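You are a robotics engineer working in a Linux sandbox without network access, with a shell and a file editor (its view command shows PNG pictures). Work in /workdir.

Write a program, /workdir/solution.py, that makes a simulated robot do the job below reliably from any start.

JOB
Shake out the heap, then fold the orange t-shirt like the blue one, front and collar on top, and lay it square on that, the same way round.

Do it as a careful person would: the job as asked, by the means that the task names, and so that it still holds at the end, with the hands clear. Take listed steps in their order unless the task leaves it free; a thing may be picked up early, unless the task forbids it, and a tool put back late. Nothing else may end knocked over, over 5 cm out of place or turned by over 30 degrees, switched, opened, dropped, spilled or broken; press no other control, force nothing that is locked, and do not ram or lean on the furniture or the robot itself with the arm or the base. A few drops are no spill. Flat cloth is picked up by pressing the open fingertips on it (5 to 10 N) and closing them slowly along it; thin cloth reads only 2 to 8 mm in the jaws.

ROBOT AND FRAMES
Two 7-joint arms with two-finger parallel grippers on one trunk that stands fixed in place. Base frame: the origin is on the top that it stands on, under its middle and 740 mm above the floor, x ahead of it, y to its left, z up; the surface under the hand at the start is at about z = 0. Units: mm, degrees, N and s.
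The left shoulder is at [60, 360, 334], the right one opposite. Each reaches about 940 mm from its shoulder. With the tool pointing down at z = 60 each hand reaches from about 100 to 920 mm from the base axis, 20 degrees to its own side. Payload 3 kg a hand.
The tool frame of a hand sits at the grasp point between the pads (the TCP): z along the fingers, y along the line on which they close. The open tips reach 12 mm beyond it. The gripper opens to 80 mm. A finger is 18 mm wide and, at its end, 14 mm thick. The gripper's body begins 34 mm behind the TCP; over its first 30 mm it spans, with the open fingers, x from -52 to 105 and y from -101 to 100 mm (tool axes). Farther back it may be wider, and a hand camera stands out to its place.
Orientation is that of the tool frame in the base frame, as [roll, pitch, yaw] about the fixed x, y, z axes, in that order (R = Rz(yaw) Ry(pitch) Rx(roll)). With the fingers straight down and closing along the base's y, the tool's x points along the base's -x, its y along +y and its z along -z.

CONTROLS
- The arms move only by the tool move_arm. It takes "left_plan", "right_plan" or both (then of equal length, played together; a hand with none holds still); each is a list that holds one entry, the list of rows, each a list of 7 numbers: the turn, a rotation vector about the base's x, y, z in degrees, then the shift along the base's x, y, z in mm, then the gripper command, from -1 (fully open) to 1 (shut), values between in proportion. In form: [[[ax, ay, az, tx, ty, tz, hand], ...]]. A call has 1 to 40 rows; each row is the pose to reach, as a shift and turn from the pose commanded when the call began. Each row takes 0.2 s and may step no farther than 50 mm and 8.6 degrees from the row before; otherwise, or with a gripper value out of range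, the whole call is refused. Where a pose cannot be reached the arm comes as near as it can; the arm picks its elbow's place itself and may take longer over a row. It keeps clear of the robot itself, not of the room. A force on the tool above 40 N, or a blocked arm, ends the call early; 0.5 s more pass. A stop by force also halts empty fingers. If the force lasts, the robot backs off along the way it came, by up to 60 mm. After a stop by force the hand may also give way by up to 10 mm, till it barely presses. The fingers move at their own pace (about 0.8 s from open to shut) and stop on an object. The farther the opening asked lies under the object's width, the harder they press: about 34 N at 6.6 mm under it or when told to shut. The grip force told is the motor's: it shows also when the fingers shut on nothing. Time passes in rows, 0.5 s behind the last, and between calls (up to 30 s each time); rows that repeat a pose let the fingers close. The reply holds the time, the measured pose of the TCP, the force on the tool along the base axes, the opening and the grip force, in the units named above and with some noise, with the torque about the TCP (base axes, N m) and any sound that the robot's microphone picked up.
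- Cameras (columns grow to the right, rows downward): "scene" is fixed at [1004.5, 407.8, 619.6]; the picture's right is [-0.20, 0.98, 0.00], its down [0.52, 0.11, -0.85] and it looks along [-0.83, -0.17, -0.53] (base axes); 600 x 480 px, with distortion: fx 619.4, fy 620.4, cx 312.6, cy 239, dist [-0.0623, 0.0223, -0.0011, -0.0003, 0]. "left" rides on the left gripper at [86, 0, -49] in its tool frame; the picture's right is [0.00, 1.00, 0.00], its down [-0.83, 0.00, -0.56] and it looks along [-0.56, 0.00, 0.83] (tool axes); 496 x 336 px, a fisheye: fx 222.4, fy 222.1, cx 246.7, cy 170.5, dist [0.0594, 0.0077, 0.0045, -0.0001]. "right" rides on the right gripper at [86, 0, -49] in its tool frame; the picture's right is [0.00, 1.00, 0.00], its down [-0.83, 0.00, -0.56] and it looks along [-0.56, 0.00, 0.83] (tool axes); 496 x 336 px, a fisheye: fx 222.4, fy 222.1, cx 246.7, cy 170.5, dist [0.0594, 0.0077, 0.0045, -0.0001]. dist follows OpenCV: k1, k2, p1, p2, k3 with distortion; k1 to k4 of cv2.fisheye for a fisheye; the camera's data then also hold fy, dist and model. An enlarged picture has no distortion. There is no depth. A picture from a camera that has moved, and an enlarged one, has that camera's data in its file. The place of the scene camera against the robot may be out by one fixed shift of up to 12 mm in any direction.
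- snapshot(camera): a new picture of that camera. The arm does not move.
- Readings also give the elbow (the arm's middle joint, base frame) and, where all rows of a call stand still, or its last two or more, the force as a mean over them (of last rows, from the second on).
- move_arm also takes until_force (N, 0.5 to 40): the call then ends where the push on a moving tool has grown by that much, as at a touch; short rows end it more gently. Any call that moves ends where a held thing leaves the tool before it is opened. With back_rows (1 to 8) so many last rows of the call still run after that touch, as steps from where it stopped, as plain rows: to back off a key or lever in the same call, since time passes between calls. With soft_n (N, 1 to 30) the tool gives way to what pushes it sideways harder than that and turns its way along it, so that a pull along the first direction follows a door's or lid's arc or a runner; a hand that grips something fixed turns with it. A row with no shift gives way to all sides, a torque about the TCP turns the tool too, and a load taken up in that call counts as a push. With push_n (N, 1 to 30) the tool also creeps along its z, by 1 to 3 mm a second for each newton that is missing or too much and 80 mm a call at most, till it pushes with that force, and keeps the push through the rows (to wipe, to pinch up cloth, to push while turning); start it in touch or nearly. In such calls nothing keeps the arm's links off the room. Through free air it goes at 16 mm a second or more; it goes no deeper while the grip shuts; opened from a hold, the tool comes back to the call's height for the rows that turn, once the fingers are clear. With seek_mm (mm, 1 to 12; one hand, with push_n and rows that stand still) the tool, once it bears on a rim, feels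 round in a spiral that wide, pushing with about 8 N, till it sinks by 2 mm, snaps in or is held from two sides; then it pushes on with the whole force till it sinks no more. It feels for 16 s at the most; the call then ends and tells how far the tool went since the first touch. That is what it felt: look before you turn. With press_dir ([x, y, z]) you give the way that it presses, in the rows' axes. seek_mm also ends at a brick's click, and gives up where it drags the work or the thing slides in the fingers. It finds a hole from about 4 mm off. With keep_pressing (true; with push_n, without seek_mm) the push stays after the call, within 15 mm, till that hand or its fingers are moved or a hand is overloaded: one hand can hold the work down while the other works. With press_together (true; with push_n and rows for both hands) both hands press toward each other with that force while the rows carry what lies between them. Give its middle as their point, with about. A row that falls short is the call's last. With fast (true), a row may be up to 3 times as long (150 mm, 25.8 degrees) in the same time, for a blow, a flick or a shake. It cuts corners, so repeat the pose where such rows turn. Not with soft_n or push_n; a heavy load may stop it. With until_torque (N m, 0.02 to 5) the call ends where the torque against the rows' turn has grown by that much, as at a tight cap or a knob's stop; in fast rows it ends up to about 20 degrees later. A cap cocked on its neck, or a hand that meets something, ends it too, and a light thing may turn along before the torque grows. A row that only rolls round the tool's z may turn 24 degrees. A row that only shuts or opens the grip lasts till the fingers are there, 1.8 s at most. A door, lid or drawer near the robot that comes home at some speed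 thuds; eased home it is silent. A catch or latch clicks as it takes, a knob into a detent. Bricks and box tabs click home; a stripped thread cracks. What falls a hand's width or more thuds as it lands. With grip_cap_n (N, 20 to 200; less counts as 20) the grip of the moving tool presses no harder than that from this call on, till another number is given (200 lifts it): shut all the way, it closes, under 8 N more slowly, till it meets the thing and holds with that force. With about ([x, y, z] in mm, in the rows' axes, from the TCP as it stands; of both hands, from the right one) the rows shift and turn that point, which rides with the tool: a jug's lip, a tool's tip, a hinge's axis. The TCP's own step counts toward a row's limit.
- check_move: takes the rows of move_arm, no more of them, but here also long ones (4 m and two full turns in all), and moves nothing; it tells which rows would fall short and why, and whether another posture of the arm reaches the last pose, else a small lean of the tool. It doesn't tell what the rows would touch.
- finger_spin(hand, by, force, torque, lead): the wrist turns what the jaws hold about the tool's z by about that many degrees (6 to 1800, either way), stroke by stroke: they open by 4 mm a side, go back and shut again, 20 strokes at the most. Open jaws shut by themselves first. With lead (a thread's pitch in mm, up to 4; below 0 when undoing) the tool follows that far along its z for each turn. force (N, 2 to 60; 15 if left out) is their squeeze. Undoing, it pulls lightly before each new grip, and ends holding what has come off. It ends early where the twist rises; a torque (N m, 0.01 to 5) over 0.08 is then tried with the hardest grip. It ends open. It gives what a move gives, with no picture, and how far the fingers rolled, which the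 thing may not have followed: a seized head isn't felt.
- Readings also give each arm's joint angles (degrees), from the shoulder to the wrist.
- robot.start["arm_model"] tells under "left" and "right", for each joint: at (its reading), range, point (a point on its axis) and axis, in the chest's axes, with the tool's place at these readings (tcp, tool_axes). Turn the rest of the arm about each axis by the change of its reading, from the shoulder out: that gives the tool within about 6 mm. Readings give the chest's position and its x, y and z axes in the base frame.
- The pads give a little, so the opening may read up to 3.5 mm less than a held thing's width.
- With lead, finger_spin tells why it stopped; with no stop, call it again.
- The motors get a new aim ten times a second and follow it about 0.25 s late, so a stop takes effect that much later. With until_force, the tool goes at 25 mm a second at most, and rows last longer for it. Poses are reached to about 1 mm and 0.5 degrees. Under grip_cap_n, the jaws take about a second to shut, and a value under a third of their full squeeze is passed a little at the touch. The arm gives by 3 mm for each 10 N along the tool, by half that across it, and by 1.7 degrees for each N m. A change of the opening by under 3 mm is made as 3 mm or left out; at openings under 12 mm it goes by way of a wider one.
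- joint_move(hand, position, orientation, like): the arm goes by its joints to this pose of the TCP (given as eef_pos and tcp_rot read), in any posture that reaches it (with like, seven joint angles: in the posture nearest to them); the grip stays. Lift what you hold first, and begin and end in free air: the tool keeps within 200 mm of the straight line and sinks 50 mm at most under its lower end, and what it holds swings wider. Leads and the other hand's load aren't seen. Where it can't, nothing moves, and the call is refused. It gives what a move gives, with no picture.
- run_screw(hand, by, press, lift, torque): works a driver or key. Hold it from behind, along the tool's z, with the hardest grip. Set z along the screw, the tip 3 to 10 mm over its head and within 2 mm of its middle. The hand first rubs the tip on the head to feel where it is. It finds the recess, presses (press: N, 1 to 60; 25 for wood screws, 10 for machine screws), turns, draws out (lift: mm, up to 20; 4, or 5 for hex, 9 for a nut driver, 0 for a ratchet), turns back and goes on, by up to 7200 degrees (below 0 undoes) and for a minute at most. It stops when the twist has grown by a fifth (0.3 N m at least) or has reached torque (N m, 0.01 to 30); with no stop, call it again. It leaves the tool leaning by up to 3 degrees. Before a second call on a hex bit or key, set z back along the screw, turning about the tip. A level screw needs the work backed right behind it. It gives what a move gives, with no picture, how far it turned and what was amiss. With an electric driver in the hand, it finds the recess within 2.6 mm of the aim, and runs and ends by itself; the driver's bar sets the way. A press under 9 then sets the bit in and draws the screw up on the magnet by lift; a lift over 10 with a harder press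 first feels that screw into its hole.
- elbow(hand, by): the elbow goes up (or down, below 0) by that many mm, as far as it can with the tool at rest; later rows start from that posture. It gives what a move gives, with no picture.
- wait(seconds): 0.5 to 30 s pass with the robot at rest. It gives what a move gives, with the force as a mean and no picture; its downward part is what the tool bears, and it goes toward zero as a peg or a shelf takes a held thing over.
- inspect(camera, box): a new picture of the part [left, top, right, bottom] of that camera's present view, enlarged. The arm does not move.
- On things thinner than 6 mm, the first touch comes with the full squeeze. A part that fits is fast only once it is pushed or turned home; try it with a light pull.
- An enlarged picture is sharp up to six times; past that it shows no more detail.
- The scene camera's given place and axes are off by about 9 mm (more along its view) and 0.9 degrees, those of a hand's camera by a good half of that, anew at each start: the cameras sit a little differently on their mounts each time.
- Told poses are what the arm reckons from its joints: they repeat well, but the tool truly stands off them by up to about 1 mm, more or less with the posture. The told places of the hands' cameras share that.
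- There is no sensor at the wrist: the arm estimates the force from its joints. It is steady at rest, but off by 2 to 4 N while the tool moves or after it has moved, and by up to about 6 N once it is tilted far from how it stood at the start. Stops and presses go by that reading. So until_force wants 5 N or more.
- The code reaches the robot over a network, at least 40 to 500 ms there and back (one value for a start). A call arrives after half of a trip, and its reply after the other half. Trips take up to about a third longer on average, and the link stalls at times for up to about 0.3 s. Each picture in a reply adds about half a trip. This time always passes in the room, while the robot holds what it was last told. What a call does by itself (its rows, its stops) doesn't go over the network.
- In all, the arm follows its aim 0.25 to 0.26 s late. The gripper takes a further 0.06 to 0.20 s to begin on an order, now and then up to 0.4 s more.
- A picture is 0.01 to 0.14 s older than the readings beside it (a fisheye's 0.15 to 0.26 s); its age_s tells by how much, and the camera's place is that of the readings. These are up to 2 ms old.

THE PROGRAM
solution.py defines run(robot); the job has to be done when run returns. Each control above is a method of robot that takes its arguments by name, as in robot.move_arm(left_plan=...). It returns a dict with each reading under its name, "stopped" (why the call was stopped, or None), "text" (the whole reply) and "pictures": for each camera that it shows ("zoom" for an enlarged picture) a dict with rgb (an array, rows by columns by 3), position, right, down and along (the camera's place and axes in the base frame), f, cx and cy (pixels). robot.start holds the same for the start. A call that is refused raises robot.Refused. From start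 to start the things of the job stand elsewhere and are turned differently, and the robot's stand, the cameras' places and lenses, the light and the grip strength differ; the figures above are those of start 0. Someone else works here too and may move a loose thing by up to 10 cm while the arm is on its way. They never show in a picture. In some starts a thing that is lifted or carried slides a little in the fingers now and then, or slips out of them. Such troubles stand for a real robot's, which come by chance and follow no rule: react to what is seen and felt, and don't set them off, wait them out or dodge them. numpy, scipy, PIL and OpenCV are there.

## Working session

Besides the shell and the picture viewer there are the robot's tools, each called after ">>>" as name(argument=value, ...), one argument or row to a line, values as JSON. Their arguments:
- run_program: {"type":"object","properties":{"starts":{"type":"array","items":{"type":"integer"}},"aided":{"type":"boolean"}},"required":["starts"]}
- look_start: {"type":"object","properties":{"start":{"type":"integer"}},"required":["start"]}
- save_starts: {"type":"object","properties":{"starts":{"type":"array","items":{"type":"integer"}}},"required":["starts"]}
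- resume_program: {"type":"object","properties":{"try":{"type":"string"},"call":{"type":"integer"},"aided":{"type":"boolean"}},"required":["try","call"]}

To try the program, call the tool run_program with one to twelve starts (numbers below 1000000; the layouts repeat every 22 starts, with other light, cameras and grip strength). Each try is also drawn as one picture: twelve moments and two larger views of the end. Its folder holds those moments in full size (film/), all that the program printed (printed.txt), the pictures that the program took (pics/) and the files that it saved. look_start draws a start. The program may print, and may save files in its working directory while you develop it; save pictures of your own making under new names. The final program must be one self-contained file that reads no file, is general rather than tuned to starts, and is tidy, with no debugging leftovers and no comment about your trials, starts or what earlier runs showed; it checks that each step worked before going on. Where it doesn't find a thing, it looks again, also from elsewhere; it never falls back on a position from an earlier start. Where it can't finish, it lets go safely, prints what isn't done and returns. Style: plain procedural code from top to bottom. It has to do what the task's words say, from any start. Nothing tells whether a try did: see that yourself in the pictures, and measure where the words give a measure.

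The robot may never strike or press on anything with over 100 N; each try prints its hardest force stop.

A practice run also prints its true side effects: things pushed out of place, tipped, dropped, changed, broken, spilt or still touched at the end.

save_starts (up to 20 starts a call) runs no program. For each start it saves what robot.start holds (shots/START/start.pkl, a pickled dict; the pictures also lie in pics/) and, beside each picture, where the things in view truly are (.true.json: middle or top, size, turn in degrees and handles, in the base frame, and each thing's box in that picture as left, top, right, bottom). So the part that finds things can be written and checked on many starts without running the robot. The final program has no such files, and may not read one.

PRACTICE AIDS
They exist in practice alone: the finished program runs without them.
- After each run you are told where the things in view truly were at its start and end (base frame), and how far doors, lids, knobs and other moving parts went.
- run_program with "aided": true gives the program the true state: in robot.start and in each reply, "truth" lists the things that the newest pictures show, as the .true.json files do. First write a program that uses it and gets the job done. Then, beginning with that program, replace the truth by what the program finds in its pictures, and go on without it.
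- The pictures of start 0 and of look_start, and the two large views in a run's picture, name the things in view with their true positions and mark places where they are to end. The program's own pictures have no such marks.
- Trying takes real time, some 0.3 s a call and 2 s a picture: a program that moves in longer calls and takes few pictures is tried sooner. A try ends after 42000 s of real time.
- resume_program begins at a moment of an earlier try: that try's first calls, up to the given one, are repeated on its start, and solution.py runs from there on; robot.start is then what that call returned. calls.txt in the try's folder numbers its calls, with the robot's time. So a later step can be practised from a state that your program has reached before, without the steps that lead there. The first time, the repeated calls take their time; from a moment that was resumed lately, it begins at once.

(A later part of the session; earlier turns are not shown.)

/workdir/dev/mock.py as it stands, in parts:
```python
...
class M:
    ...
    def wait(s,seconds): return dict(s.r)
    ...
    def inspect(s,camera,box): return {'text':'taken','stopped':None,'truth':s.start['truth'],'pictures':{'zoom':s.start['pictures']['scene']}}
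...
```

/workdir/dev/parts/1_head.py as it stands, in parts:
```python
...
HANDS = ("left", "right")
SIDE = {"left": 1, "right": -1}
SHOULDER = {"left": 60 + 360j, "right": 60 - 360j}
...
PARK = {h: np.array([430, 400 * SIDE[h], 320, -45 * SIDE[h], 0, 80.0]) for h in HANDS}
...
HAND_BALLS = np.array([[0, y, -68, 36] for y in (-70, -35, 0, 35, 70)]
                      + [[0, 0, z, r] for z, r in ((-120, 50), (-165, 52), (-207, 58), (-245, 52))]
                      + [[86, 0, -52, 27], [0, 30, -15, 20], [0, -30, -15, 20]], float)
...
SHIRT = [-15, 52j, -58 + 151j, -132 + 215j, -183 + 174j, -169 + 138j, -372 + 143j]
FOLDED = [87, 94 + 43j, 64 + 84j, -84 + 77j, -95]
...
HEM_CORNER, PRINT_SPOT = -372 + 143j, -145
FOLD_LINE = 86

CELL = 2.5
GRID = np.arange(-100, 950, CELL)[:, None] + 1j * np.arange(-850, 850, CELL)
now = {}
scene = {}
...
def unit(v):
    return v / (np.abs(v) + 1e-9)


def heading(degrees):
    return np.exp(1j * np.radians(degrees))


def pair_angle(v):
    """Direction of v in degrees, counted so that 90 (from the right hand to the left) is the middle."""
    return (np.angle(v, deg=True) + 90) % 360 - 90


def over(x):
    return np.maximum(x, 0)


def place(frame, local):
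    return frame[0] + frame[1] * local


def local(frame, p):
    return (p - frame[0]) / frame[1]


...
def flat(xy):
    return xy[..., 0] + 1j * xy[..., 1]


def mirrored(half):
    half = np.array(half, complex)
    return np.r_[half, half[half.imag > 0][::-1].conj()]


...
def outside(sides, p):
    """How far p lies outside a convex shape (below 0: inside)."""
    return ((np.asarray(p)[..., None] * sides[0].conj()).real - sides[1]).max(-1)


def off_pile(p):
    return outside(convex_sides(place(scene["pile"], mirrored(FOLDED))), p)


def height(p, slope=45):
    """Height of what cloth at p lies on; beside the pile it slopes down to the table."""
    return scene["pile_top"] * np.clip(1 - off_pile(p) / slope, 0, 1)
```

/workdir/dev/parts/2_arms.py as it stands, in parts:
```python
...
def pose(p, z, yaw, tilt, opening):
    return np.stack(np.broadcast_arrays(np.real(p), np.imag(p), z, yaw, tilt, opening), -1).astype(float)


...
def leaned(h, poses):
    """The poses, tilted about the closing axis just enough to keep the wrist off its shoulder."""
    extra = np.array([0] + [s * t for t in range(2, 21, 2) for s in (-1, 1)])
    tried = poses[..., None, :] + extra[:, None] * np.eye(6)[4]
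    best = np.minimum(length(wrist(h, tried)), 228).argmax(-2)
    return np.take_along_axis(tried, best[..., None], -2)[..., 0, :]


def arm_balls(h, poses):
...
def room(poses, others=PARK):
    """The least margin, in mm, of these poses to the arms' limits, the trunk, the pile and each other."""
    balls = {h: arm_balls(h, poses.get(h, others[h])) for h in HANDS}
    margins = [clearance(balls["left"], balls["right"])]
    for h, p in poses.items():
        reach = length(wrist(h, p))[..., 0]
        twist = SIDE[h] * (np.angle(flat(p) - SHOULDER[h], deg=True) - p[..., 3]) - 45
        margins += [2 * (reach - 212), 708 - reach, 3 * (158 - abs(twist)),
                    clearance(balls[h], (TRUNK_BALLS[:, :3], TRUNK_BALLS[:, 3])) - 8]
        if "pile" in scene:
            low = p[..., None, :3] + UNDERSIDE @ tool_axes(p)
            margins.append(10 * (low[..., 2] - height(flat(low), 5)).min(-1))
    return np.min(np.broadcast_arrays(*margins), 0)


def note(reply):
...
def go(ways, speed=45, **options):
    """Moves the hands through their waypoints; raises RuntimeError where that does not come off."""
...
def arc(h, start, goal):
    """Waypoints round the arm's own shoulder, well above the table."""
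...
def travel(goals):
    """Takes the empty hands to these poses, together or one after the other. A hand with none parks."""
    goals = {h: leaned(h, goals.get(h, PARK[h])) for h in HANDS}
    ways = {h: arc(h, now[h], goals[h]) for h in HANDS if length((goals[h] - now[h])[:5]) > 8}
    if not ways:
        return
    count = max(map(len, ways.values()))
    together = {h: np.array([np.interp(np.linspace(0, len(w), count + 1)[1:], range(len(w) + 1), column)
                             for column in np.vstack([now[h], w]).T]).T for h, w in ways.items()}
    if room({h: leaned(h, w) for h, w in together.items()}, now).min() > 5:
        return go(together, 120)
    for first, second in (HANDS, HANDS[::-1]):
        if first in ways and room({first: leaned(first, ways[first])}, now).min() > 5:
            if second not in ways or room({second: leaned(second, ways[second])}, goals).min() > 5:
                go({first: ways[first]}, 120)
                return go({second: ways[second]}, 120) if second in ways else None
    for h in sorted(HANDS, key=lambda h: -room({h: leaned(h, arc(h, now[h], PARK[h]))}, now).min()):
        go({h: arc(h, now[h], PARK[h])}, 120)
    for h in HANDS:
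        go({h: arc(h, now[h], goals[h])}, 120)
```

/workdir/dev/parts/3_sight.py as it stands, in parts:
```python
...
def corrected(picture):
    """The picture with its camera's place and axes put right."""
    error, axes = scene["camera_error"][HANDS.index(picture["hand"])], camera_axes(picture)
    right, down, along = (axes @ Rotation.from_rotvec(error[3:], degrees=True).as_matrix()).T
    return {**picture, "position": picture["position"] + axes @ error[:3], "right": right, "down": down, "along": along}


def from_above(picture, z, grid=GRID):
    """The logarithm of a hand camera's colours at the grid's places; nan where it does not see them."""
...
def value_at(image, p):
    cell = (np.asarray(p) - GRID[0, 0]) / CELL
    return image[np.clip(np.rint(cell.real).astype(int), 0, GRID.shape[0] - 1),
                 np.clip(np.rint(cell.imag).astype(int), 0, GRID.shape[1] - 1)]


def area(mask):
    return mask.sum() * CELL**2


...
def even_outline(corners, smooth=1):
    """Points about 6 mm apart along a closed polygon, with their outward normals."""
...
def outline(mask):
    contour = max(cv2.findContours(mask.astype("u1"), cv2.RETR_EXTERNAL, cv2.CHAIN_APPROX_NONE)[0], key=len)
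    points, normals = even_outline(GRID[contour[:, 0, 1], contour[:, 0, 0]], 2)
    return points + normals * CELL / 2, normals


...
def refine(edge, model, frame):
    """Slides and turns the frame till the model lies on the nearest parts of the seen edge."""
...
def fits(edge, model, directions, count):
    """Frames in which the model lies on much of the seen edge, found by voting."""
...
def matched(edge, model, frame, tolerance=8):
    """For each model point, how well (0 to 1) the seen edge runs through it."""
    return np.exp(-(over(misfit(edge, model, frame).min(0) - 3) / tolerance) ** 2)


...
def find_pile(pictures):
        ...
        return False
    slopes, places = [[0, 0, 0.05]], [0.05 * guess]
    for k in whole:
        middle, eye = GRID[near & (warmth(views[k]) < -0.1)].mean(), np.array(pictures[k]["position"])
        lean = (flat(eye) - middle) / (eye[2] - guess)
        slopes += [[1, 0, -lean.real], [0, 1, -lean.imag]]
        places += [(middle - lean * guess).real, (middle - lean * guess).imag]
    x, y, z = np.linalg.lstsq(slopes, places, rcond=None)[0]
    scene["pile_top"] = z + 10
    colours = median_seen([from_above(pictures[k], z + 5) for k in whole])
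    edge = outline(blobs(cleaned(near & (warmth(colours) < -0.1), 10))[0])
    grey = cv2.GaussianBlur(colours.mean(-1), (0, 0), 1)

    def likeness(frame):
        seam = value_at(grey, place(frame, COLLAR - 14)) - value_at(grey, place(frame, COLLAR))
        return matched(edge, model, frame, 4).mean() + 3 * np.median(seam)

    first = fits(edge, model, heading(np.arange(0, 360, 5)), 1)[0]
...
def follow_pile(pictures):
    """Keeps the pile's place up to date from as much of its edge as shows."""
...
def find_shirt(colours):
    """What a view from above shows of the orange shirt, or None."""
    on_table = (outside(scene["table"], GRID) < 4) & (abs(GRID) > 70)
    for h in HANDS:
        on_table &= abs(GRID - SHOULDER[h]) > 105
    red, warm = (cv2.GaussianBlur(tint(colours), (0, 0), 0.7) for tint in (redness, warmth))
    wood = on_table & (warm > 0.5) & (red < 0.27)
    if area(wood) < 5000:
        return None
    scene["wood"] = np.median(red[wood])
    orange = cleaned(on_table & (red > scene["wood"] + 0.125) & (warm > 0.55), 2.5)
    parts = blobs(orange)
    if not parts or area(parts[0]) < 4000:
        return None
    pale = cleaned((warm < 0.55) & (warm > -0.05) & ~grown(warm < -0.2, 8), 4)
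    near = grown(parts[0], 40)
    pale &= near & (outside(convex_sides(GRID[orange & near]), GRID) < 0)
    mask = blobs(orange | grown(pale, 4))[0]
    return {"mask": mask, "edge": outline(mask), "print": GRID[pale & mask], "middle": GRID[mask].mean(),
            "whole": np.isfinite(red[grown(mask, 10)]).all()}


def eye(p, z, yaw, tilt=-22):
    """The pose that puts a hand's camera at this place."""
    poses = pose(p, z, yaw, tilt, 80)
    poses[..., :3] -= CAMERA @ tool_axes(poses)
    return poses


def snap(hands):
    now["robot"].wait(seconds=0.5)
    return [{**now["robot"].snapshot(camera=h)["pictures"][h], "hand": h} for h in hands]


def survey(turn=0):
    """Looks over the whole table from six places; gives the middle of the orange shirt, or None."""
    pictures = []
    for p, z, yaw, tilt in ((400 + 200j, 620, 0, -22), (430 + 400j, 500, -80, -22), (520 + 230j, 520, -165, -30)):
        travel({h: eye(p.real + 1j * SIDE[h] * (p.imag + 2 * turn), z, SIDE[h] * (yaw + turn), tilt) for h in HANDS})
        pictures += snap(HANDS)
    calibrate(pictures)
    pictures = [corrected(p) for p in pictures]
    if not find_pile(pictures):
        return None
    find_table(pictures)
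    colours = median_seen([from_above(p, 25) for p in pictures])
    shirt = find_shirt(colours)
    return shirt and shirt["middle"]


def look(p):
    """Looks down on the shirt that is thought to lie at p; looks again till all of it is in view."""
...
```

View /tmp/m.png

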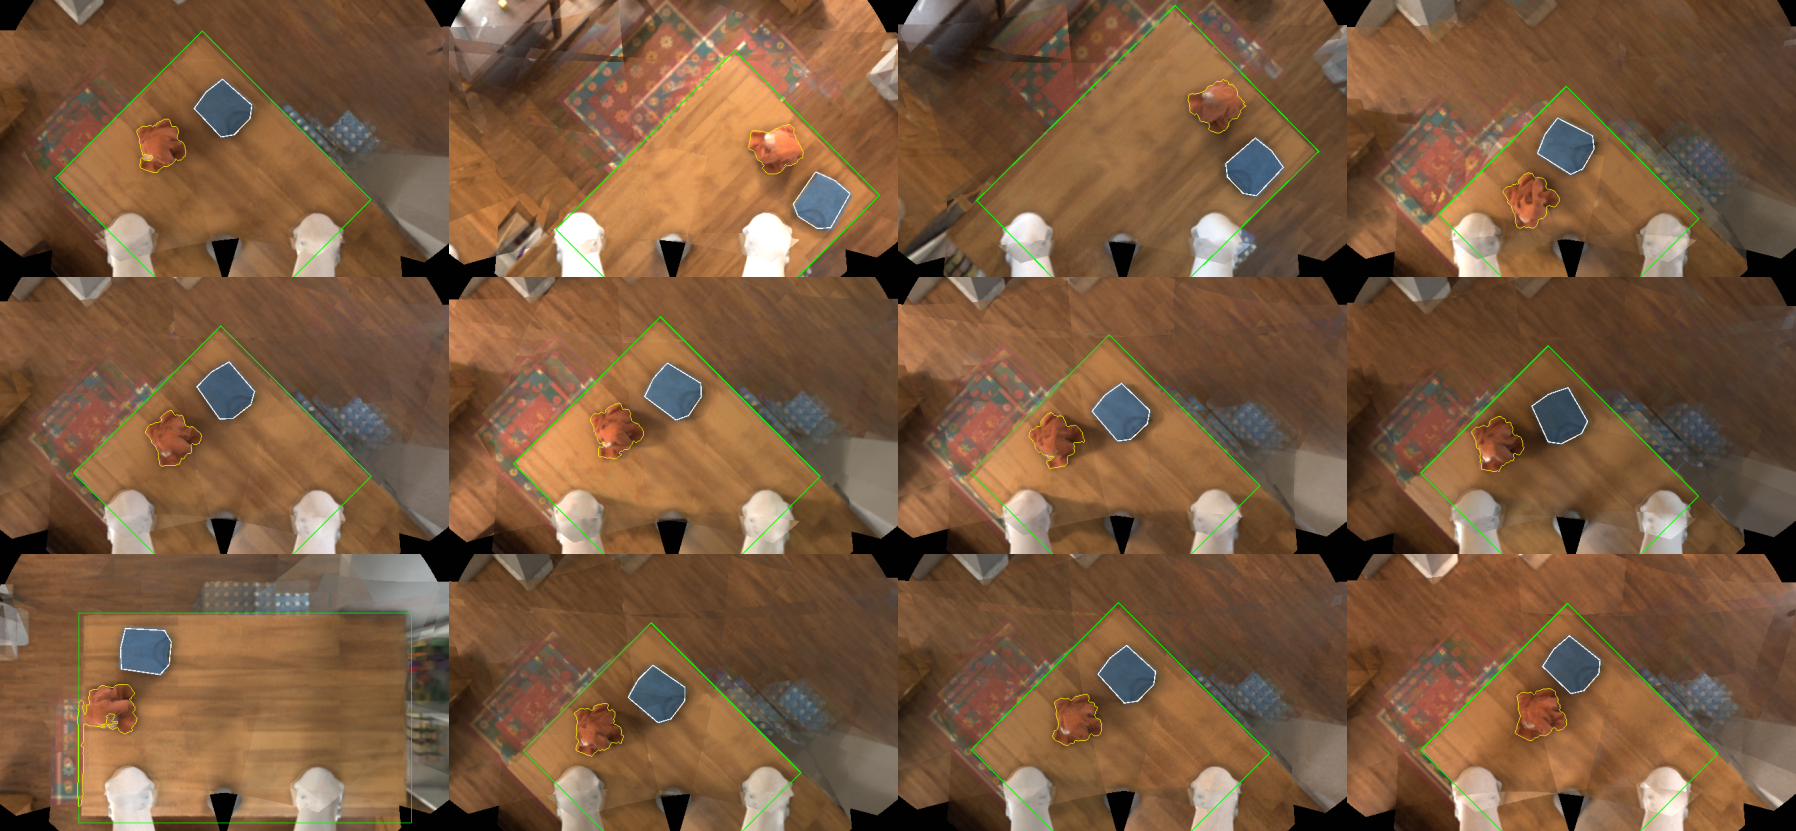

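```bash
cd /workdir/dev/parts; python3 - <<'E'
def sub(f,a,b):
    s=open(f).read(); assert s.count(a)==1,(f,a,s.count(a)); open(f,'w').write(s.replace(a,b))
sub('3_sight.py','scene["pile_top"] = z + 10','scene["pile_top"] = z + 13')
sub('3_sight.py','from_above(pictures[k], z + 5)','from_above(pictures[k], z + 8)')
sub('3_sight.py','(outside(scene["table"], GRID) < 4) &','(outside(scene["table"], GRID) < -3) &')
sub('3_sight.py','(red > scene["wood"] + 0.125) & (warm > 0.55), 2.5)','(red > scene["wood"] + 0.125) & (warm > red + 0.33), 2.5)')
sub('3_sight.py','from_above(p, 25) for p in pictures','from_above(p, 4) for p in pictures')
sub('2_arms.py','''    extra = np.array([0] + [s * t for t in range(2, 21, 2) for s in (-1, 1)])
    tried = poses[..., None, :] + extra[:, None] * np.eye(6)[4]
''','''    extra = np.array([0] + [s * t for t in range(2, 25, 2) for s in (-1, 1)])
    tried, tilt = poses[..., None, :] + extra[:, None] * np.eye(6)[4], poses[..., 4:5]
    tried[..., 4] = np.clip(tried[..., 4], np.minimum(tilt, -22), np.maximum(tilt, 12))
''')
sub('2_arms.py','''    balls = {h: arm_balls(h, poses.get(h, others[h])) for h in HANDS}
''','''    poses = {h: leaned(h, p) for h, p in poses.items()}
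    balls = {h: arm_balls(h, poses.get(h, others[h])) for h in HANDS}
''')
sub('2_arms.py','room({h: leaned(h, w) for h, w in together.items()}, now)','room(together, now)')
sub('2_arms.py','room({first: leaned(first, ways[first])}, now)','room({first: ways[first]}, now)')
sub('2_arms.py','room({second: leaned(second, ways[second])}, goals)','room({second: ways[second]}, goals)')
sub('2_arms.py','room({h: leaned(h, arc(h, now[h], PARK[h]))}, now)','room({h: arc(h, now[h], PARK[h])}, now)')
sub('2_arms.py','''    tried[..., 4] = np.clip(tried[..., 4], np.minimum(tilt, -22), np.maximum(tilt, 12))
    best''','''    tried[..., 4] = np.clip(tried[..., 4], np.minimum(tilt, -22), np.maximum(tilt, 12))
    best''')
E
cat > 4_cloth.py <<'E'
# ---------------------------------------------------------------- handling cloth

def holding(hands, middle, z, angle, span):
    """Poses of shut hands that stand span apart along angle, with their cameras outward."""
    poses = {}
    for h in hands:
        p = middle + SIDE[h] * heading(angle) * span / 2
        tilt = 10 * (len(hands) == 2) * (np.asarray(span) < 200)
        poses[h] = pose(p, np.maximum(z, height(p) + 22), angle - 90 - 90 * SIDE[h], tilt, 0)
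    return poses


def descent(grips, inward, opening, levels):
    """Poses above the grips, with the jaws open and the inner finger over its grip."""
    ways = {}
    for h, grip in grips.items():
        p = flat(grip)[..., None] - np.asarray(inward)[..., None] * opening / 2
        top = np.maximum(height(flat(grip)[..., None], 25), height(2 * p - flat(grip)[..., None], 25))
        ways[h] = pose(p, top + levels, grip[..., 3:4], grip[..., 4:5], opening)
    return ways


def pinch_room(grips, inward, opening):
    return room(descent(grips, inward, opening, np.array([130, 60, 15]))).min(-1)


def check_hold(hands):
    for h in hands:
        if not 0.7 < now["reply"][h + "_opening"] < 22:
            raise RuntimeError(f"the {h} hand holds no cloth")


def pinch(grips, inward, opening, force=7):
    """Presses the open fingertips on the cloth and shuts them, the inner finger standing still."""
    ways = descent(grips, inward, opening, np.array([130, 60, 35, 24]))
    travel({h: way[0] for h, way in ways.items()})
    go({h: way[1] for h, way in ways.items()}, 100)
    go({h: way[2:] for h, way in ways.items()})
    beside_pile = any(-20 < off_pile(flat(grip)) < 50 for grip in grips.values())
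    gaps = np.array([opening] * (12 if beside_pile else 4) + [0.7 * opening, max(0.4 * opening, 12), 0, 0])
    go({h: pose(flat(grip) - inward * gaps / 2, *now[h][2:5], gaps) for h, grip in grips.items()},
       push_n=force, press_dir=[0, 0, -1])
    check_hold(grips)


def let_go(hands, toward, opening, stroke=0, climb=0):
    """Opens with one finger standing still, strokes the cloth's edge flat and rises."""
    shifts = toward * (opening * np.array([0.25] + [0.5] * 6) + stroke * np.array([0, 0, 0, 0.5, 1, 1, 1]))
    rises = np.array([0, 0, 0, climb / 2, climb, 50, 95])
    gaps = opening * np.array([0.5] + [1] * 6)
    keep = [0, 1, 2, 3, 4, 5, 6] if stroke > 20 else [0, 1, 2, 4, 5, 6] if stroke else [0, 1, 2, 5, 6]
    go({h: pose(flat(now[h]) + shifts, now[h][2] + rises, *now[h][3:5], gaps)[keep] for h in hands})


def put_down():
    """After a hitch: lowers what is still held over the table, opens the hands and lifts them clear."""
    def attempt(ways):
        try:
            go(ways)
        except (RuntimeError, now["robot"].Refused) as hitch:
            print("while letting go:", hitch)

    note(now["robot"].wait(seconds=0.5))
    shut = [h for h in HANDS if now[h][5] < 10]
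    if any(now["reply"][h + "_opening"] > 0.7 for h in shut):
        middle = np.mean([flat(now[h]) for h in shut])
        inward = unit(300 - middle) * min(over(outside(scene["table"], middle) + 120) * 1.4, 150)
        attempt({h: pose(flat(now[h]) + inward, min(now[h][2], 150), *now[h][3:5], 0) for h in shut})
        scene["shirt"] = middle + inward
    if shut:
        attempt({h: pose(flat(now[h]), *now[h][2:5], np.array([40, 40, 40])) for h in shut})
    for h in HANDS:
        if now[h][2] < 150:
            attempt({h: pose(flat(now[h]), 160, *now[h][3:])})


# ---------------------------------------------------------------- choosing places

def awkward(h, p):
    """How hard it is for this hand to work at p."""
    near, far = abs(p - SHOULDER[h]), abs(p - SHOULDER[h].conjugate())
    return over(300 - near) + 2 * over(260 - near) + over(near - 700) + over(300 - far) + 2 * over(200 - np.real(p))


def unsound(p):
    """How bad a place is for a pinch: too near the table's edge, or on the pile's."""
    beyond = off_pile(p)
    return 3 * over(outside(scene["table"], p) + 45) + over(np.minimum(2 * (beyond + 25), 55 - beyond))


def pair_cost(left, right):
    askew = over(abs(pair_angle(left - right) - 90) - 30)
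    return awkward("left", left) + awkward("right", right) + unsound(left) + unsound(right) + 0.5 * askew


def overhang(frame, points):
    """How far these points of a cloth would lie over the table's edge or against the robot."""
    p = place((frame[0][:, None], frame[1][:, None]), np.asarray(points))
    against = over(100 - abs(p)) + sum(over(130 - abs(p - SHOULDER[h])) for h in HANDS)
    return (over(outside(scene["table"], p) + 15) + against).sum(1)


def candidates(count=30000):
    """Many places on the table, each with a direction and a number between 0 and 1."""
    draw = now["dice"].uniform
    return draw(130, 720, count) + 1j * draw(-560, 560, count), heading(draw(0, 360, count)), draw(0, 1, count)


def cheapest(cost, margin):
    """The index of the cheapest candidate that leaves the arms room; margin gives that for some indices."""
    for chunk in np.argsort(cost)[:1200].reshape(-1, 60):
        spare = margin(chunk)
        if spare.max() > 6:
            return chunk[np.argmin(cost[chunk] + over(25 - spare) + 1e4 * (spare <= 6))]
    raise RuntimeError("no place to lay the shirt")


E
cat > 5_spread.py <<'E'
# ---------------------------------------------------------------- shaking out

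def hang_and_lay(grips, inward, span, drop, cost, margin=None):
    """Lifts the shirt by the grips, shakes it and lays it out behind the hands.

    cost rates a lay by the frame of the cloth's free end (pointing away from the hands), the hands'
    angle and the length laid flat; margin may ask for room for what follows.
    """
    hands = list(grips)
    end, away, dice = candidates()
    angle = pair_angle(away * np.where(dice < 0.5, 1j, -1j)) if span else np.full(len(end), 90.0)
    laid = drop * np.minimum(0.55 + 2 * dice % 1 * 0.8, 1)
    free_end = end + away * laid
    ends = holding(hands, end, 0, angle, span)
    costs = cost((free_end, away), angle, laid) + 20 * over(abs(angle - 90) - 105)
    costs += sum(awkward(h, flat(p)) + over(outside(scene["table"], flat(p)) + 10) for h, p in ends.items())
    costs += 2 * over(outside(scene["table"], free_end) + 60)

    def way(k):
        back = np.r_[-35, -35, np.linspace(-10, drop - 60, 6), drop]
        z = np.r_[drop + 110, drop + 70, np.linspace(drop - 20, 50, 6), 22]
        z = z + height(free_end[k, None]) * np.r_[0.5, 1, np.linspace(1, 0.3, 6), 0]
        return holding(hands, free_end[k, None] - away[k, None] * np.minimum(back, laid[k, None]), z, angle[k, None], span)

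    def spare(k):
        least = room(way(k)).min(-1)
        return np.minimum(least, margin(end[k], angle[k])) if margin else least

    k = cheapest(costs, spare)
    path = way(k)
    first = np.mean([flat(grip) for grip in grips.values()])
    first_angle = grips[hands[0]][3] + 90 + 90 * SIDE[hands[0]]
    first_span = abs(flat(grips[hands[0]]) - flat(grips[hands[-1]]))
    share = np.array([0.05, 0.3, 0.55, 0.8, 1])
    lift = holding(hands, first + (free_end[k] + 35 * away[k] - first) * share,
                   np.interp(share, [0.05, 0.3, 1], [130, 270, path[hands[0]][0, 2]]),
                   first_angle + (angle[k] - first_angle) * share, first_span + (span - first_span) * share)
    pinch(grips, inward, 40)
    go(lift, 90)
    check_hold(hands)
    go({h: now[h] + np.outer([-45, 45, -45, 45, 0], np.eye(6)[2]) for h in hands}, 140)
    check_hold(hands)
    scene["shirt"] = (end[k] + free_end[k]) / 2
    go({h: p[1:] for h, p in path.items()})
    check_hold(hands)
    scene["released"] = np.array([flat(now[h]) for h in hands])
    closing = 1j * heading(now[hands[0]][3])
    let_go(hands, closing * np.sign((closing / -away[k]).real), 32)


def tip_grip(shirt, tip):
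    """A place on the cloth just inside this point of its outline."""
    near = GRID[shirt["mask"] & (abs(GRID - tip) < 45)]
    return tip + 16 * unit(near.mean() - tip)


def pair_grips(left, right):
    return holding(HANDS, (left + right) / 2, 0, pair_angle(left - right), abs(left - right))


def lay_in_line(shirt):
    """Hangs the shirt from the tip that lies farthest from where it was last held."""
    points = shirt["edge"][0]
    far = abs(points[:, None] - scene.get("released", np.array([shirt["middle"]]))).min(1)
    far = far - unsound(points) / 3 + now["dice"].uniform(0, 4, len(far))
    while far.max() > -1e3:
        tip = points[far.argmax()]
        far[abs(points - tip) < 25] = -1e3
        spot, choices = tip_grip(shirt, tip), []
        for h in HANDS:
            angles = 90 + np.arange(-120, 121, 15.0)
            closing = 1j * heading(angles)
            grips = holding([h], spot + 20 * closing, 0, angles, 0)
            spare = np.minimum(pinch_room(grips, closing, 40), 30)
            k = np.argmax(spare - abs(angles - 90) / 30 + 5 * abs((closing / unit(spot - tip)).imag))
            choices.append((spare[k] - abs(spot - SHOULDER[h]) / 100, {h: grips[h][k]}, closing[k]))
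        spare, grips, inward = max(choices, key=lambda c: c[0])
        if spare > 0:
            break
    else:
        raise RuntimeError("the shirt is out of reach")

    def cost(frame, angle, laid):
        a, b = frame[0], place(frame, -laid)
        return np.minimum(pair_cost(a, b), pair_cost(b, a)) + 420 - laid + overhang(frame, [60j, -60j, -150 + 90j, -150 - 90j])

    hang_and_lay(grips, inward, 0, 420, cost)


def spread_by(shirt, tips, span=None):
    """Takes two far tips, one in each hand, and lays out what hangs below them. False if they are out of reach."""
    spots = [tip_grip(shirt, tip) for tip in tips]
    choices = []
    for left, right in (spots, spots[::-1]):
        for inward in (1j * unit(left - right), -1j * unit(left - right)):
            grips = pair_grips(left + 20 * inward, right + 20 * inward)
            choices.append((min(pinch_room(grips, inward, 40), 30) - abs(pair_angle(left - right) - 90) / 20, grips, inward))
    spare, grips, inward = max(choices, key=lambda c: c[0])
    if spare < 0:
        return False

    def cost(frame, angle, laid):
        a, b = place(frame, -35 + 128j), place(frame, -35 - 128j)
        return np.minimum(pair_cost(a, b), pair_cost(b, a)) + 290 - laid + overhang(frame, [143j, -143j, -200 + 150j, -200 - 150j])

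    hang_and_lay(grips, inward, span or min(abs(spots[0] - spots[1]) + 12, 395), 290, cost)
    return True


def fold_cost(frame, angle, laid):
    """How well a shirt that lies face down in this frame can have its sleeves folded and be lifted."""
    cost = 2 * pair_cost(place(frame, -38 + 72j), place(frame, -38 - 72j)) + 0.3 * (360 - laid)
    for side in (1j, -1j):
        for p in (place(frame, -100 + 150 * side), place(frame, -100 + 185 * side)):
            cost += unsound(p) + np.minimum(awkward("left", p), awkward("right", p))
        cost += 0.3 * unsound(place(frame, -100 + 58 * side))
        cost += 0.5 * sum(height(place(frame, t + 80 * side)) for t in (-30, -100, -170))
    return cost + 10 * over(215 - laid) + overhang(frame, [-58 + 151j, -58 - 151j, -132 + 200j, -132 - 200j, 52j, -52j])


def lay_by_hem(corners, toward_neck):
    """Lays the shirt face down by its hem corners, the first of which belongs in the left hand.

    Where they lie the wrong way round for that, it lays them so that the hands can change over.
    False if they are out of reach.
    """
    along = unit(corners[0] - corners[1])
    inward = 1j * along * np.sign((toward_neck / (1j * along)).real)
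    spots = corners + 36 * inward + 16 * along * np.array([-1, 1])
    span = np.clip(abs(spots[0] - spots[1]) + 6, 250, 262)

    def swap_cost(frame, angle, laid):
        a, b = place(frame, -laid + span / 2 * 1j), place(frame, -laid - span / 2 * 1j)
        return pair_cost(a, b) + pair_cost(b, a) + 2 * (360 - laid) + overhang(frame, [-58 + 151j, -58 - 151j, 0, -200 + 140j, -200 - 140j])

    def swap_room(end, angle):
        turned = pair_angle(-heading(angle))
        return np.minimum(pinch_room(holding(HANDS, end, 0, turned, span), 0, 40) - 12, 105 - abs(turned - 90))

    for order, cost, margin in ((1, fold_cost, None), (-1, swap_cost, swap_room)):
        grips = pair_grips(*spots[::order])
        if abs(pair_angle(along * order) - 90) < 118 and pinch_room(grips, inward, 40) > 3:
            hang_and_lay(grips, inward, span, 360, cost, margin)
            return True
    return False


def recognise(shirt):
    """The frame of the flat shirt's pattern that best explains what is seen, and how well its points match."""
    pattern = mirrored(SHIRT)
    model, polygon = even_outline(pattern), np.c_[pattern.real, pattern.imag].astype("f4")

    def score(frame):
        inside = [cv2.pointPolygonTest(polygon, (p.real, p.imag), True) for p in local(frame, shirt["edge"][0])]
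        stray = np.clip((-np.array(inside) - 10) / 30, 0, 1).sum()
        print_fits = face_up(shirt) and np.exp(-abs(local(frame, shirt["print"].mean()) - PRINT_SPOT) ** 2 / 25**2)
        return matched(shirt["edge"], model, frame).sum() - stray + 30 * print_fits

    frame = max(fits(shirt["edge"], model, heading(np.arange(0, 360, 4)), 10), key=score)
    return frame, model[0], matched(shirt["edge"], model, frame)


def face_up(shirt):
    return len(shirt["print"]) * CELL**2 > 1500


def corner_near(shirt, frame, corner, outward, within):
    """The outline's outermost point near this corner of the pattern, or None."""
    points = local(frame, shirt["edge"][0])
    points = points[abs(points - corner) < within]
    return place(frame, points[np.argmax((points / outward).real)]) if len(points) else None


def ready_to_fold(shirt, frame, points, match):
    shoulders = match[(points.real > -56) & (abs(points.imag) < 135)].mean()
    sides = min(match[(abs(points.real + 200) < 22) & (side * points.imag > 0) & (abs(points.imag) < 150)].mean() for side in (1, -1))
    grips = pair_grips(place(frame, -38 + 72j), place(frame, -38 - 72j))
    return (shoulders > 0.7 and sides > 0.25 and not face_up(shirt) and abs(np.angle(frame[1], deg=True)) < 80
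            and pinch_room(grips, -frame[1], 28) > 0)


def spread_further(shirt, frame, points, match):
    """Does the most that the shirt's present state allows toward lying flat; gives the kind of step."""
    last = scene.get("step")
    hem = [corner_near(shirt, frame, HEM_CORNER.real + 143j * side, -1 + 1j * side, 45) for side in (1, -1)]
    if last and None not in hem and match[points.real < -300].mean() > 0.55 and 235 < abs(hem[0] - hem[1]) < 320:
        if lay_by_hem(np.array(hem[::-1] if face_up(shirt) else hem), frame[1]):
            return "hem"
    sleeves = [corner_near(shirt, frame, -130 + 200j * side, 1j * side, 110) for side in (1, -1)]
    if last and last != "sleeves" and None not in sleeves and match[points.real > -190].mean() > 0.45:
        if spread_by(shirt, sleeves, 375):
            return "sleeves"
    edge = shirt["edge"][0]
    held = edge[np.argmin(abs(edge - scene.get("released", edge)[0]))]
    near = edge[abs(edge - held) < 50]
    far = edge[np.argmax(abs(edge - held) - unsound(edge) / 4)]
    ends = [near[np.argmax(abs(near - far))], far]
    if last == "tip" and abs(ends[0] - ends[1]) > 300 and spread_by(shirt, ends):
        return "ends"
    lay_in_line(shirt)
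    return "tip" if last else "heap"


E
cat > 6_fold.py <<'E'
# ---------------------------------------------------------------- folding

def edge_along(shirt, frame, start, direction):
    """How far the cloth reaches from a point of the frame in this direction."""
    steps = np.arange(0, 260.0)
    on_cloth = value_at(shirt["mask"], place(frame, start + direction * steps))
    return steps[on_cloth.argmin()]


def fold_sleeve(shirt, frame, side):
    """Pinches the sleeve's edge and turns it over onto the back."""
    inward = -1j * side * frame[1]
    edge = edge_along(shirt, frame, -102, 1j * side)
    start = place(frame, -102 + 1j * side * (edge - 26))
    slack = np.hypot(edge - FOLD_LINE, height(start) - height(place(frame, -102 + 1j * side * FOLD_LINE))) - 26
    goal = place(frame, -106 + 1j * side * (FOLD_LINE + 34 - slack))
    sweep = np.linspace(0, np.pi, 7)[1:]
    p = start + (goal - start) * (1 - np.cos(sweep)) / 2
    z = np.interp(sweep, [0, np.pi], [height(start) + 18, height(goal) + 30]) + 60 * np.sin(sweep)
    choices = []
    for h in HANDS:
        for angle in pair_angle(inward * np.array([1j, -1j])):
            grips, way = holding([h], start, 0, angle, 0), holding([h], p, z, angle, 0)
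            spare = min(pinch_room(grips, inward, 28), room(way).min(), 30)
            choices.append((spare - abs(angle - 90) / 50 - abs(start - SHOULDER[h]) / 100, grips, way))
    spare, grips, way = max(choices, key=lambda c: c[0])
    if spare < -8:
        raise RuntimeError("a sleeve is out of reach")
    pinch(grips, inward, 28)
    go(way)
    check_hold(grips)
    let_go(grips, inward, 30, 8, 15)


def fold_sleeves(shirt, frame):
    """Folds both sleeves in and checks the result; gives the new view and frame."""
    points, normals = even_outline(mirrored(SHIRT))
    collar = (points.real > -40) & (abs(points.imag) < FOLD_LINE - 8)
    for attempt in range(3):
        widths = np.array([[edge_along(shirt, frame, t, 1j * side) for t in (-65, -100, -135)] for side in (1, -1)])
        spread = widths.min(1) > 135
        if not spread.any() or attempt == 2:
            break
        for side in np.array([1, -1])[spread]:
            fold_sleeve(shirt, frame, side)
        shirt = look(shirt["middle"])
        if shirt is None:
            raise RuntimeError("the shirt is out of sight")
        frame = refine(shirt["edge"], (points[collar], normals[collar]), frame)
    if abs(widths.mean(1) - FOLD_LINE).max() > 24 or widths.max() > FOLD_LINE + 36:
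        raise RuntimeError("the sleeves do not lie folded")
    return shirt, frame


def s_way(frame, base):
    """The hands' way that lays the hanging shirt in this frame: hem first, then the chest back over it."""
    along = np.array([52, 52, -46, -114, -142, -112, -42, 18, 53])
    z = np.array([410, 370, 300, 215, 170, 185, 165, 110, 40])
    origin, direction = np.asarray(frame[0])[..., None], np.asarray(frame[1])[..., None]
    return holding(HANDS, origin + direction * along, z + base, pair_angle(direction / 1j), 144)


def free_spot():
    """A frame on the bare table where the folded shirt can be laid and be fetched by one hand."""
    spot, direction, _ = candidates()
    carrier = min(HANDS, key=lambda h: abs(scene["pile"][0] - SHOULDER[h]))
    frame = (spot, direction)
    cost = overhang(frame, 1.3 * mirrored(FOLDED)) + 3 * over(190 - off_pile(spot)) + 2 * awkward(carrier, place(frame, -60))
    cost += sum(pair_cost(place(frame, t - 72j), place(frame, t + 72j)) for t in (-140, 110))
    cost += 0.1 * abs(spot - scene["pile"][0]) + 20 * abs(direction - scene["pile"][1])
    k = cheapest(cost, lambda k: room(s_way((spot[k], direction[k]), 0)).min(-1))
    return spot[k], direction[k]


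def fold_in_half(shirt, frame):
    """Lifts the shirt by its shoulders and lays it folded on the pile, or beside it if both hands cannot get there."""
    def in_reach():
        return room(s_way(scene["pile"], scene["pile_top"])).min() > 2

    spot = None if in_reach() else free_spot()
    edge = -60 + np.mean([edge_along(shirt, frame, -60 + s, 1) for s in (72j, -72j)])
    first, first_angle = place(frame, edge - 26), pair_angle(1j * frame[1])
    pinch(holding(HANDS, first, 0, first_angle, 144), -frame[1], 28)
    way = s_way(spot, 0) if spot else s_way(scene["pile"], scene["pile_top"])
    hang, angle = (flat(way["left"][0]) + flat(way["right"][0])) / 2, way["right"][0, 3]
    back = first - frame[1] * np.array([17, 70, 110]) * np.clip((first.real - 250) / 110, 0.3, 1)
    go(holding(HANDS, np.r_[back, (back[-1] + hang) / 2, hang], height(first) + np.array([100, 220, 330, 430, 440]),
               first_angle + (angle - first_angle) * np.array([0, 0, 0.1, 0.55, 1]), 144))
    check_hold(HANDS)
    follow_pile([corrected(p) for p in snap(HANDS)])
    target = spot or scene["pile"]
    scene["shirt"] = target[0]
    go(s_way(target, 0 if spot else scene["pile_top"]))
    check_hold(HANDS)
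    let_go(HANDS, target[1], 24, 48)


def folded_frame(shirt):
    """The frame of the shirt if it lies neatly folded, front up, else None."""
    if not face_up(shirt) or not 0.7 < area(shirt["mask"]) / 30000 < 1.4:
        return None
    points = shirt["edge"][0]
    turn = heading(cv2.minAreaRect(np.c_[points.real, points.imag].astype("f4"))[2]) * 1j ** np.arange(4)
    direction = turn[np.argmax(((shirt["middle"] - shirt["print"].mean()) / turn).real)]
    q = points / direction
    low, high = (np.percentile(q.real, k) + 1j * np.percentile(q.imag, k) for k in (2, 98))
    frame, size = ((low + high) / 2 * direction, direction), high - low
    filled = area(shirt["mask"]) / (size.real * size.imag)
    print_at = local(frame, shirt["print"].mean())
    neat = abs(size.real - 194) < 25 and abs(size.imag - 172) < 25 and filled > 0.85 and abs(print_at.imag) < 22
    return frame if neat else None


def off_target(frame):
    """How far the folded shirt's corners are from where they belong."""
    corners = np.array([95 + 84j, 95 - 84j, -95 + 84j, -95 - 84j])
    miss = local(scene["pile"], place(frame, corners)) - corners
    return max(abs(miss.real).max(), abs(miss.imag).max())


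def carry(shirt, frame):
    """Takes the folded shirt by the middle of its fold and lays it on the pile, collar end first."""
    start = place(frame, 42 - edge_along(shirt, frame, 0, -1))
    goal, direction = scene["pile"]
    p = np.r_[start + frame[1] * np.array([16, 76, 76]), goal + direction * np.array([95, 85, 10, -55])]
    z = np.r_[height(start) + np.array([90, 200, 240]), scene["pile_top"] + np.array([225, 164, 99, 27])]
    choices = []
    for h in HANDS:
        for first in pair_angle(frame[1] * np.array([1j, -1j])):
            for full_turn in (-360, 0, 360):
                turn = np.angle(direction / frame[1], deg=True) + full_turn
                grips = holding([h], start, 0, first, 0)
                way = holding([h], p, z, first + turn * np.array([0, 0, 0, 1, 1, 1, 1]), 0)
                spare = min(pinch_room(grips, frame[1], 44), room(way).min(), 30)
                choices.append((spare - abs(turn) / 50, grips, way))
    spare, grips, way = max(choices, key=lambda c: c[0])
    if spare < -5:
        raise RuntimeError("the pile is out of reach")
    pinch(grips, frame[1], 44, 9)
    go(way)
    check_hold(grips)
    scene["shirt"] = goal
    let_go(grips, -direction, 44)


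# ---------------------------------------------------------------- the job

def advance():
    """Looks at the shirt and does the next step. True once it lies folded on the pile."""
    shirt = look(scene["shirt"]) if scene.get("shirt") is not None else None
    if shirt is None:
        scene["shirt"] = survey(now["dice"].uniform(-12, 12) if scene else 0)
        return False
    scene["shirt"] = shirt["middle"]
    frame = folded_frame(shirt) if scene.get("step") == "folded" else None
    if frame:
        if off_target(frame) < 20:
            return True
        carry(shirt, frame)
        return False
    frame, points, match = recognise(shirt)
    if scene.get("step") == "hem" and ready_to_fold(shirt, frame, points, match):
        scene["step"] = "sleeves in"
        fold_in_half(*fold_sleeves(shirt, frame))
        scene["step"] = "folded"
    else:
        scene["step"] = spread_further(shirt, frame, points, match)
    return False


def run(robot):
    scene.clear()
    now.clear()
    now.update(robot=robot, dice=np.random.default_rng(0))
    note(robot.start)
    done = False
    for _ in range(ROUNDS):
        try:
            done = advance()
        except (RuntimeError, robot.Refused) as hitch:
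            print("step broken off:", hitch)
            put_down()
        if done:
            break
    if done:
        print("The orange t-shirt lies folded on the blue one.")
    else:
        print("Not done: the orange t-shirt does not lie neatly folded on the blue one.")
E
sed -i 's/^FOLD_LINE = 86/FOLD_LINE = 86\nROUNDS = 24/' 1_head.py
cd /workdir; cat > dev/hooks.py <<'E'


# ======== dev hooks
import os, time, pickle, traceback
_T0 = time.time(); _N = [0]
_DEV = "start" in os.getcwd() or os.environ.get("MOCKDIR")
LIMIT = float(os.environ.get("LIMIT", 330))
def say(*a):
    with open("log.txt", "a") as f: print(*a, file=f)
print = say
def _c(p): return f"({p.real:.0f},{p.imag:.0f})"
def _f(fr): return _c(fr[0]) + f"@{np.angle(fr[1], deg=True):.0f}"
def _t(): return f"t={now['reply']['time']:.0f}"
def _wrap(name, after=None, before=None):
    f = globals()[name]
    def g(*a, **k):
        if before: before(*a, **k)
        r = f(*a, **k)
        if after: after(r, *a, **k)
        return r
    globals()[name] = g
_V = {}
def _save():
    if "im" in _V: cv2.imwrite(_V["name"], _V["im"][::-1, ::-1, ::-1])
def _px(p): q = (np.asarray(p) - _V["o"]) / 1.5; return np.stack([q.imag, q.real], -1).round().astype("i4")
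def _poly(p, c): cv2.polylines(_V["im"], [_px(p)], True, c, 1)
def _after_follow(r, pics): _V["pic"] = pics[0]; say("   pile", _f(scene["pile"])) if len(pics) > 1 or abs(_V.get("pile", 0) - scene["pile"][0]) > 5 else 0; _V["pile"] = scene["pile"][0]
_wrap("follow_pile", _after_follow)
def _after_look(sh, p):
    _N[0] += 1
    c = sh["middle"] if sh else p
    _V["o"] = c - 300 - 300j; g = _V["o"] + 1.5 * (np.arange(400)[:, None] + 1j * np.arange(400))
    _V["im"] = np.clip(np.exp(np.nan_to_num(from_above(_V["pic"], height(g) + 4, g))) * 1.4, 0, 255).astype("u1")
    _V["name"] = f"v_{_N[0]:02d}.png"
    pickle.dump({"pic": _V["pic"], "scene": dict(scene)}, open(f"s_{_N[0]:02d}.pkl", "wb"))
    if sh:
        for q in _px(sh["edge"][0]): cv2.circle(_V["im"], tuple(map(int, q)), 0, (0, 255, 0))
    for q in _px(even_outline(place(scene["pile"], mirrored(FOLDED)))[0][::2]): cv2.circle(_V["im"], tuple(map(int, q)), 0, (255, 255, 255))
    _save()
    say(f"L{_N[0]} {_t()} real={time.time()-_T0:.0f} call={_V.get('calls')} step={scene.get('step')}", sh and f"mid {_c(sh['middle'])} area {area(sh['mask'])/1000:.0f} print {len(sh['print'])*CELL**2:.0f} whole {sh['whole']}")
_wrap("look", _after_look)
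def _after_rec(r, sh):
    fr, P, m = r
    _poly(place(fr, mirrored(SHIRT)), (80, 160, 255)); _save()
    say(f"   fit {_f(fr)} all {m.mean():.2f} hem {m[P.real<-300].mean():.2f} top {m[P.real>-190].mean():.2f} shoulders {m[(P.real>-56)&(abs(P.imag)<135)].mean():.2f}")
_wrap("recognise", _after_rec)
def _before_pinch(grips, inward, opening, force=7):
    if "im" in _V:
        for h, g in grips.items(): cv2.line(_V["im"], *[tuple(map(int, q)) for q in _px([flat(g), flat(g) - inward * opening])], (255, 255, 0) if h == "left" else (0, 255, 255), 2)
        _save()
def _hands(hs): return " ".join(f"{h[0]}{now[h][:5].round().astype(int).tolist()} op {now['reply'][h+'_opening']}" for h in hs)
_wrap("pinch", lambda r, grips, *a, **k: say("   pinch", _t(), _hands(grips)), _before_pinch)
_wrap("let_go", None, lambda hs, *a, **k: say("   release", _t(), _hands(hs)))
_wrap("put_down", None, lambda: say("   put_down", _t(), _hands(HANDS), [l for l in now["reply"].get("text", "").split("\n") if ":" not in l[:24]]))
_wrap("survey", lambda r, *a: say("survey", _t(), r, "pile" in scene and (_f(scene["pile"]), round(scene["pile_top"]), scene["table"][1].round().tolist(), scene["camera_error"].round(1).tolist())))
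_wrap("fold_sleeves", lambda r, *a: say("   widths", [[int(edge_along(*r, t, 1j * s)) for t in (-65, -100, -135)] for s in (1, -1)], _f(r[1])))
def _after_folded(r, sh):
    q = local(r or scene["pile"], sh["edge"][0])
    say("   folded", r and (_f((local(scene["pile"], r[0]), r[1] / scene["pile"][1])), round(off_target(r))), "size", round(np.ptp(q.real)), round(np.ptp(q.imag)))
    if _DEV and not os.environ.get("MOCKDIR"):
        now["robot"].inspect(camera=_V["pic"]["hand"], box=[168, 50, 328, 210])
_wrap("folded_frame", _after_folded)
def _before_adv():
    if now["reply"]["time"] - now["robot"].start["time"] > LIMIT: raise SystemError("dev time limit")
_wrap("advance", None, _before_adv)
def _after_note(r, reply):
    for h in HANDS:
        if h + "_elbow" in reply and not os.environ.get("MOCKDIR"):
            e = np.linalg.norm(arm_balls(h, now[h])[0][len(HAND_BALLS)] - reply[h + "_elbow"])
            if e > _V.get("e", 90): _V["e"] = e + 30; say("   elbow off", h, round(e), now[h].round().tolist(), reply[h + "_joint angles"])
_wrap("note", _after_note)
_run = run
def run(robot):
    try: _run(robot)
    except Exception: say(traceback.format_exc()[-900:])
    say("end", _t(), f"real={time.time()-_T0:.0f}")
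E
cat > build.sh <<'E'
#!/bin/bash
cd /workdir; cat dev/parts/[1-6]_*.py > dev/core.py; cat dev/core.py dev/hooks.py "$@" > solution.py; python3 -m py_compile solution.py && wc -l dev/core.py
E
chmod +x build.sh; ./build.sh
```

```text
1096 dev/core.py
```

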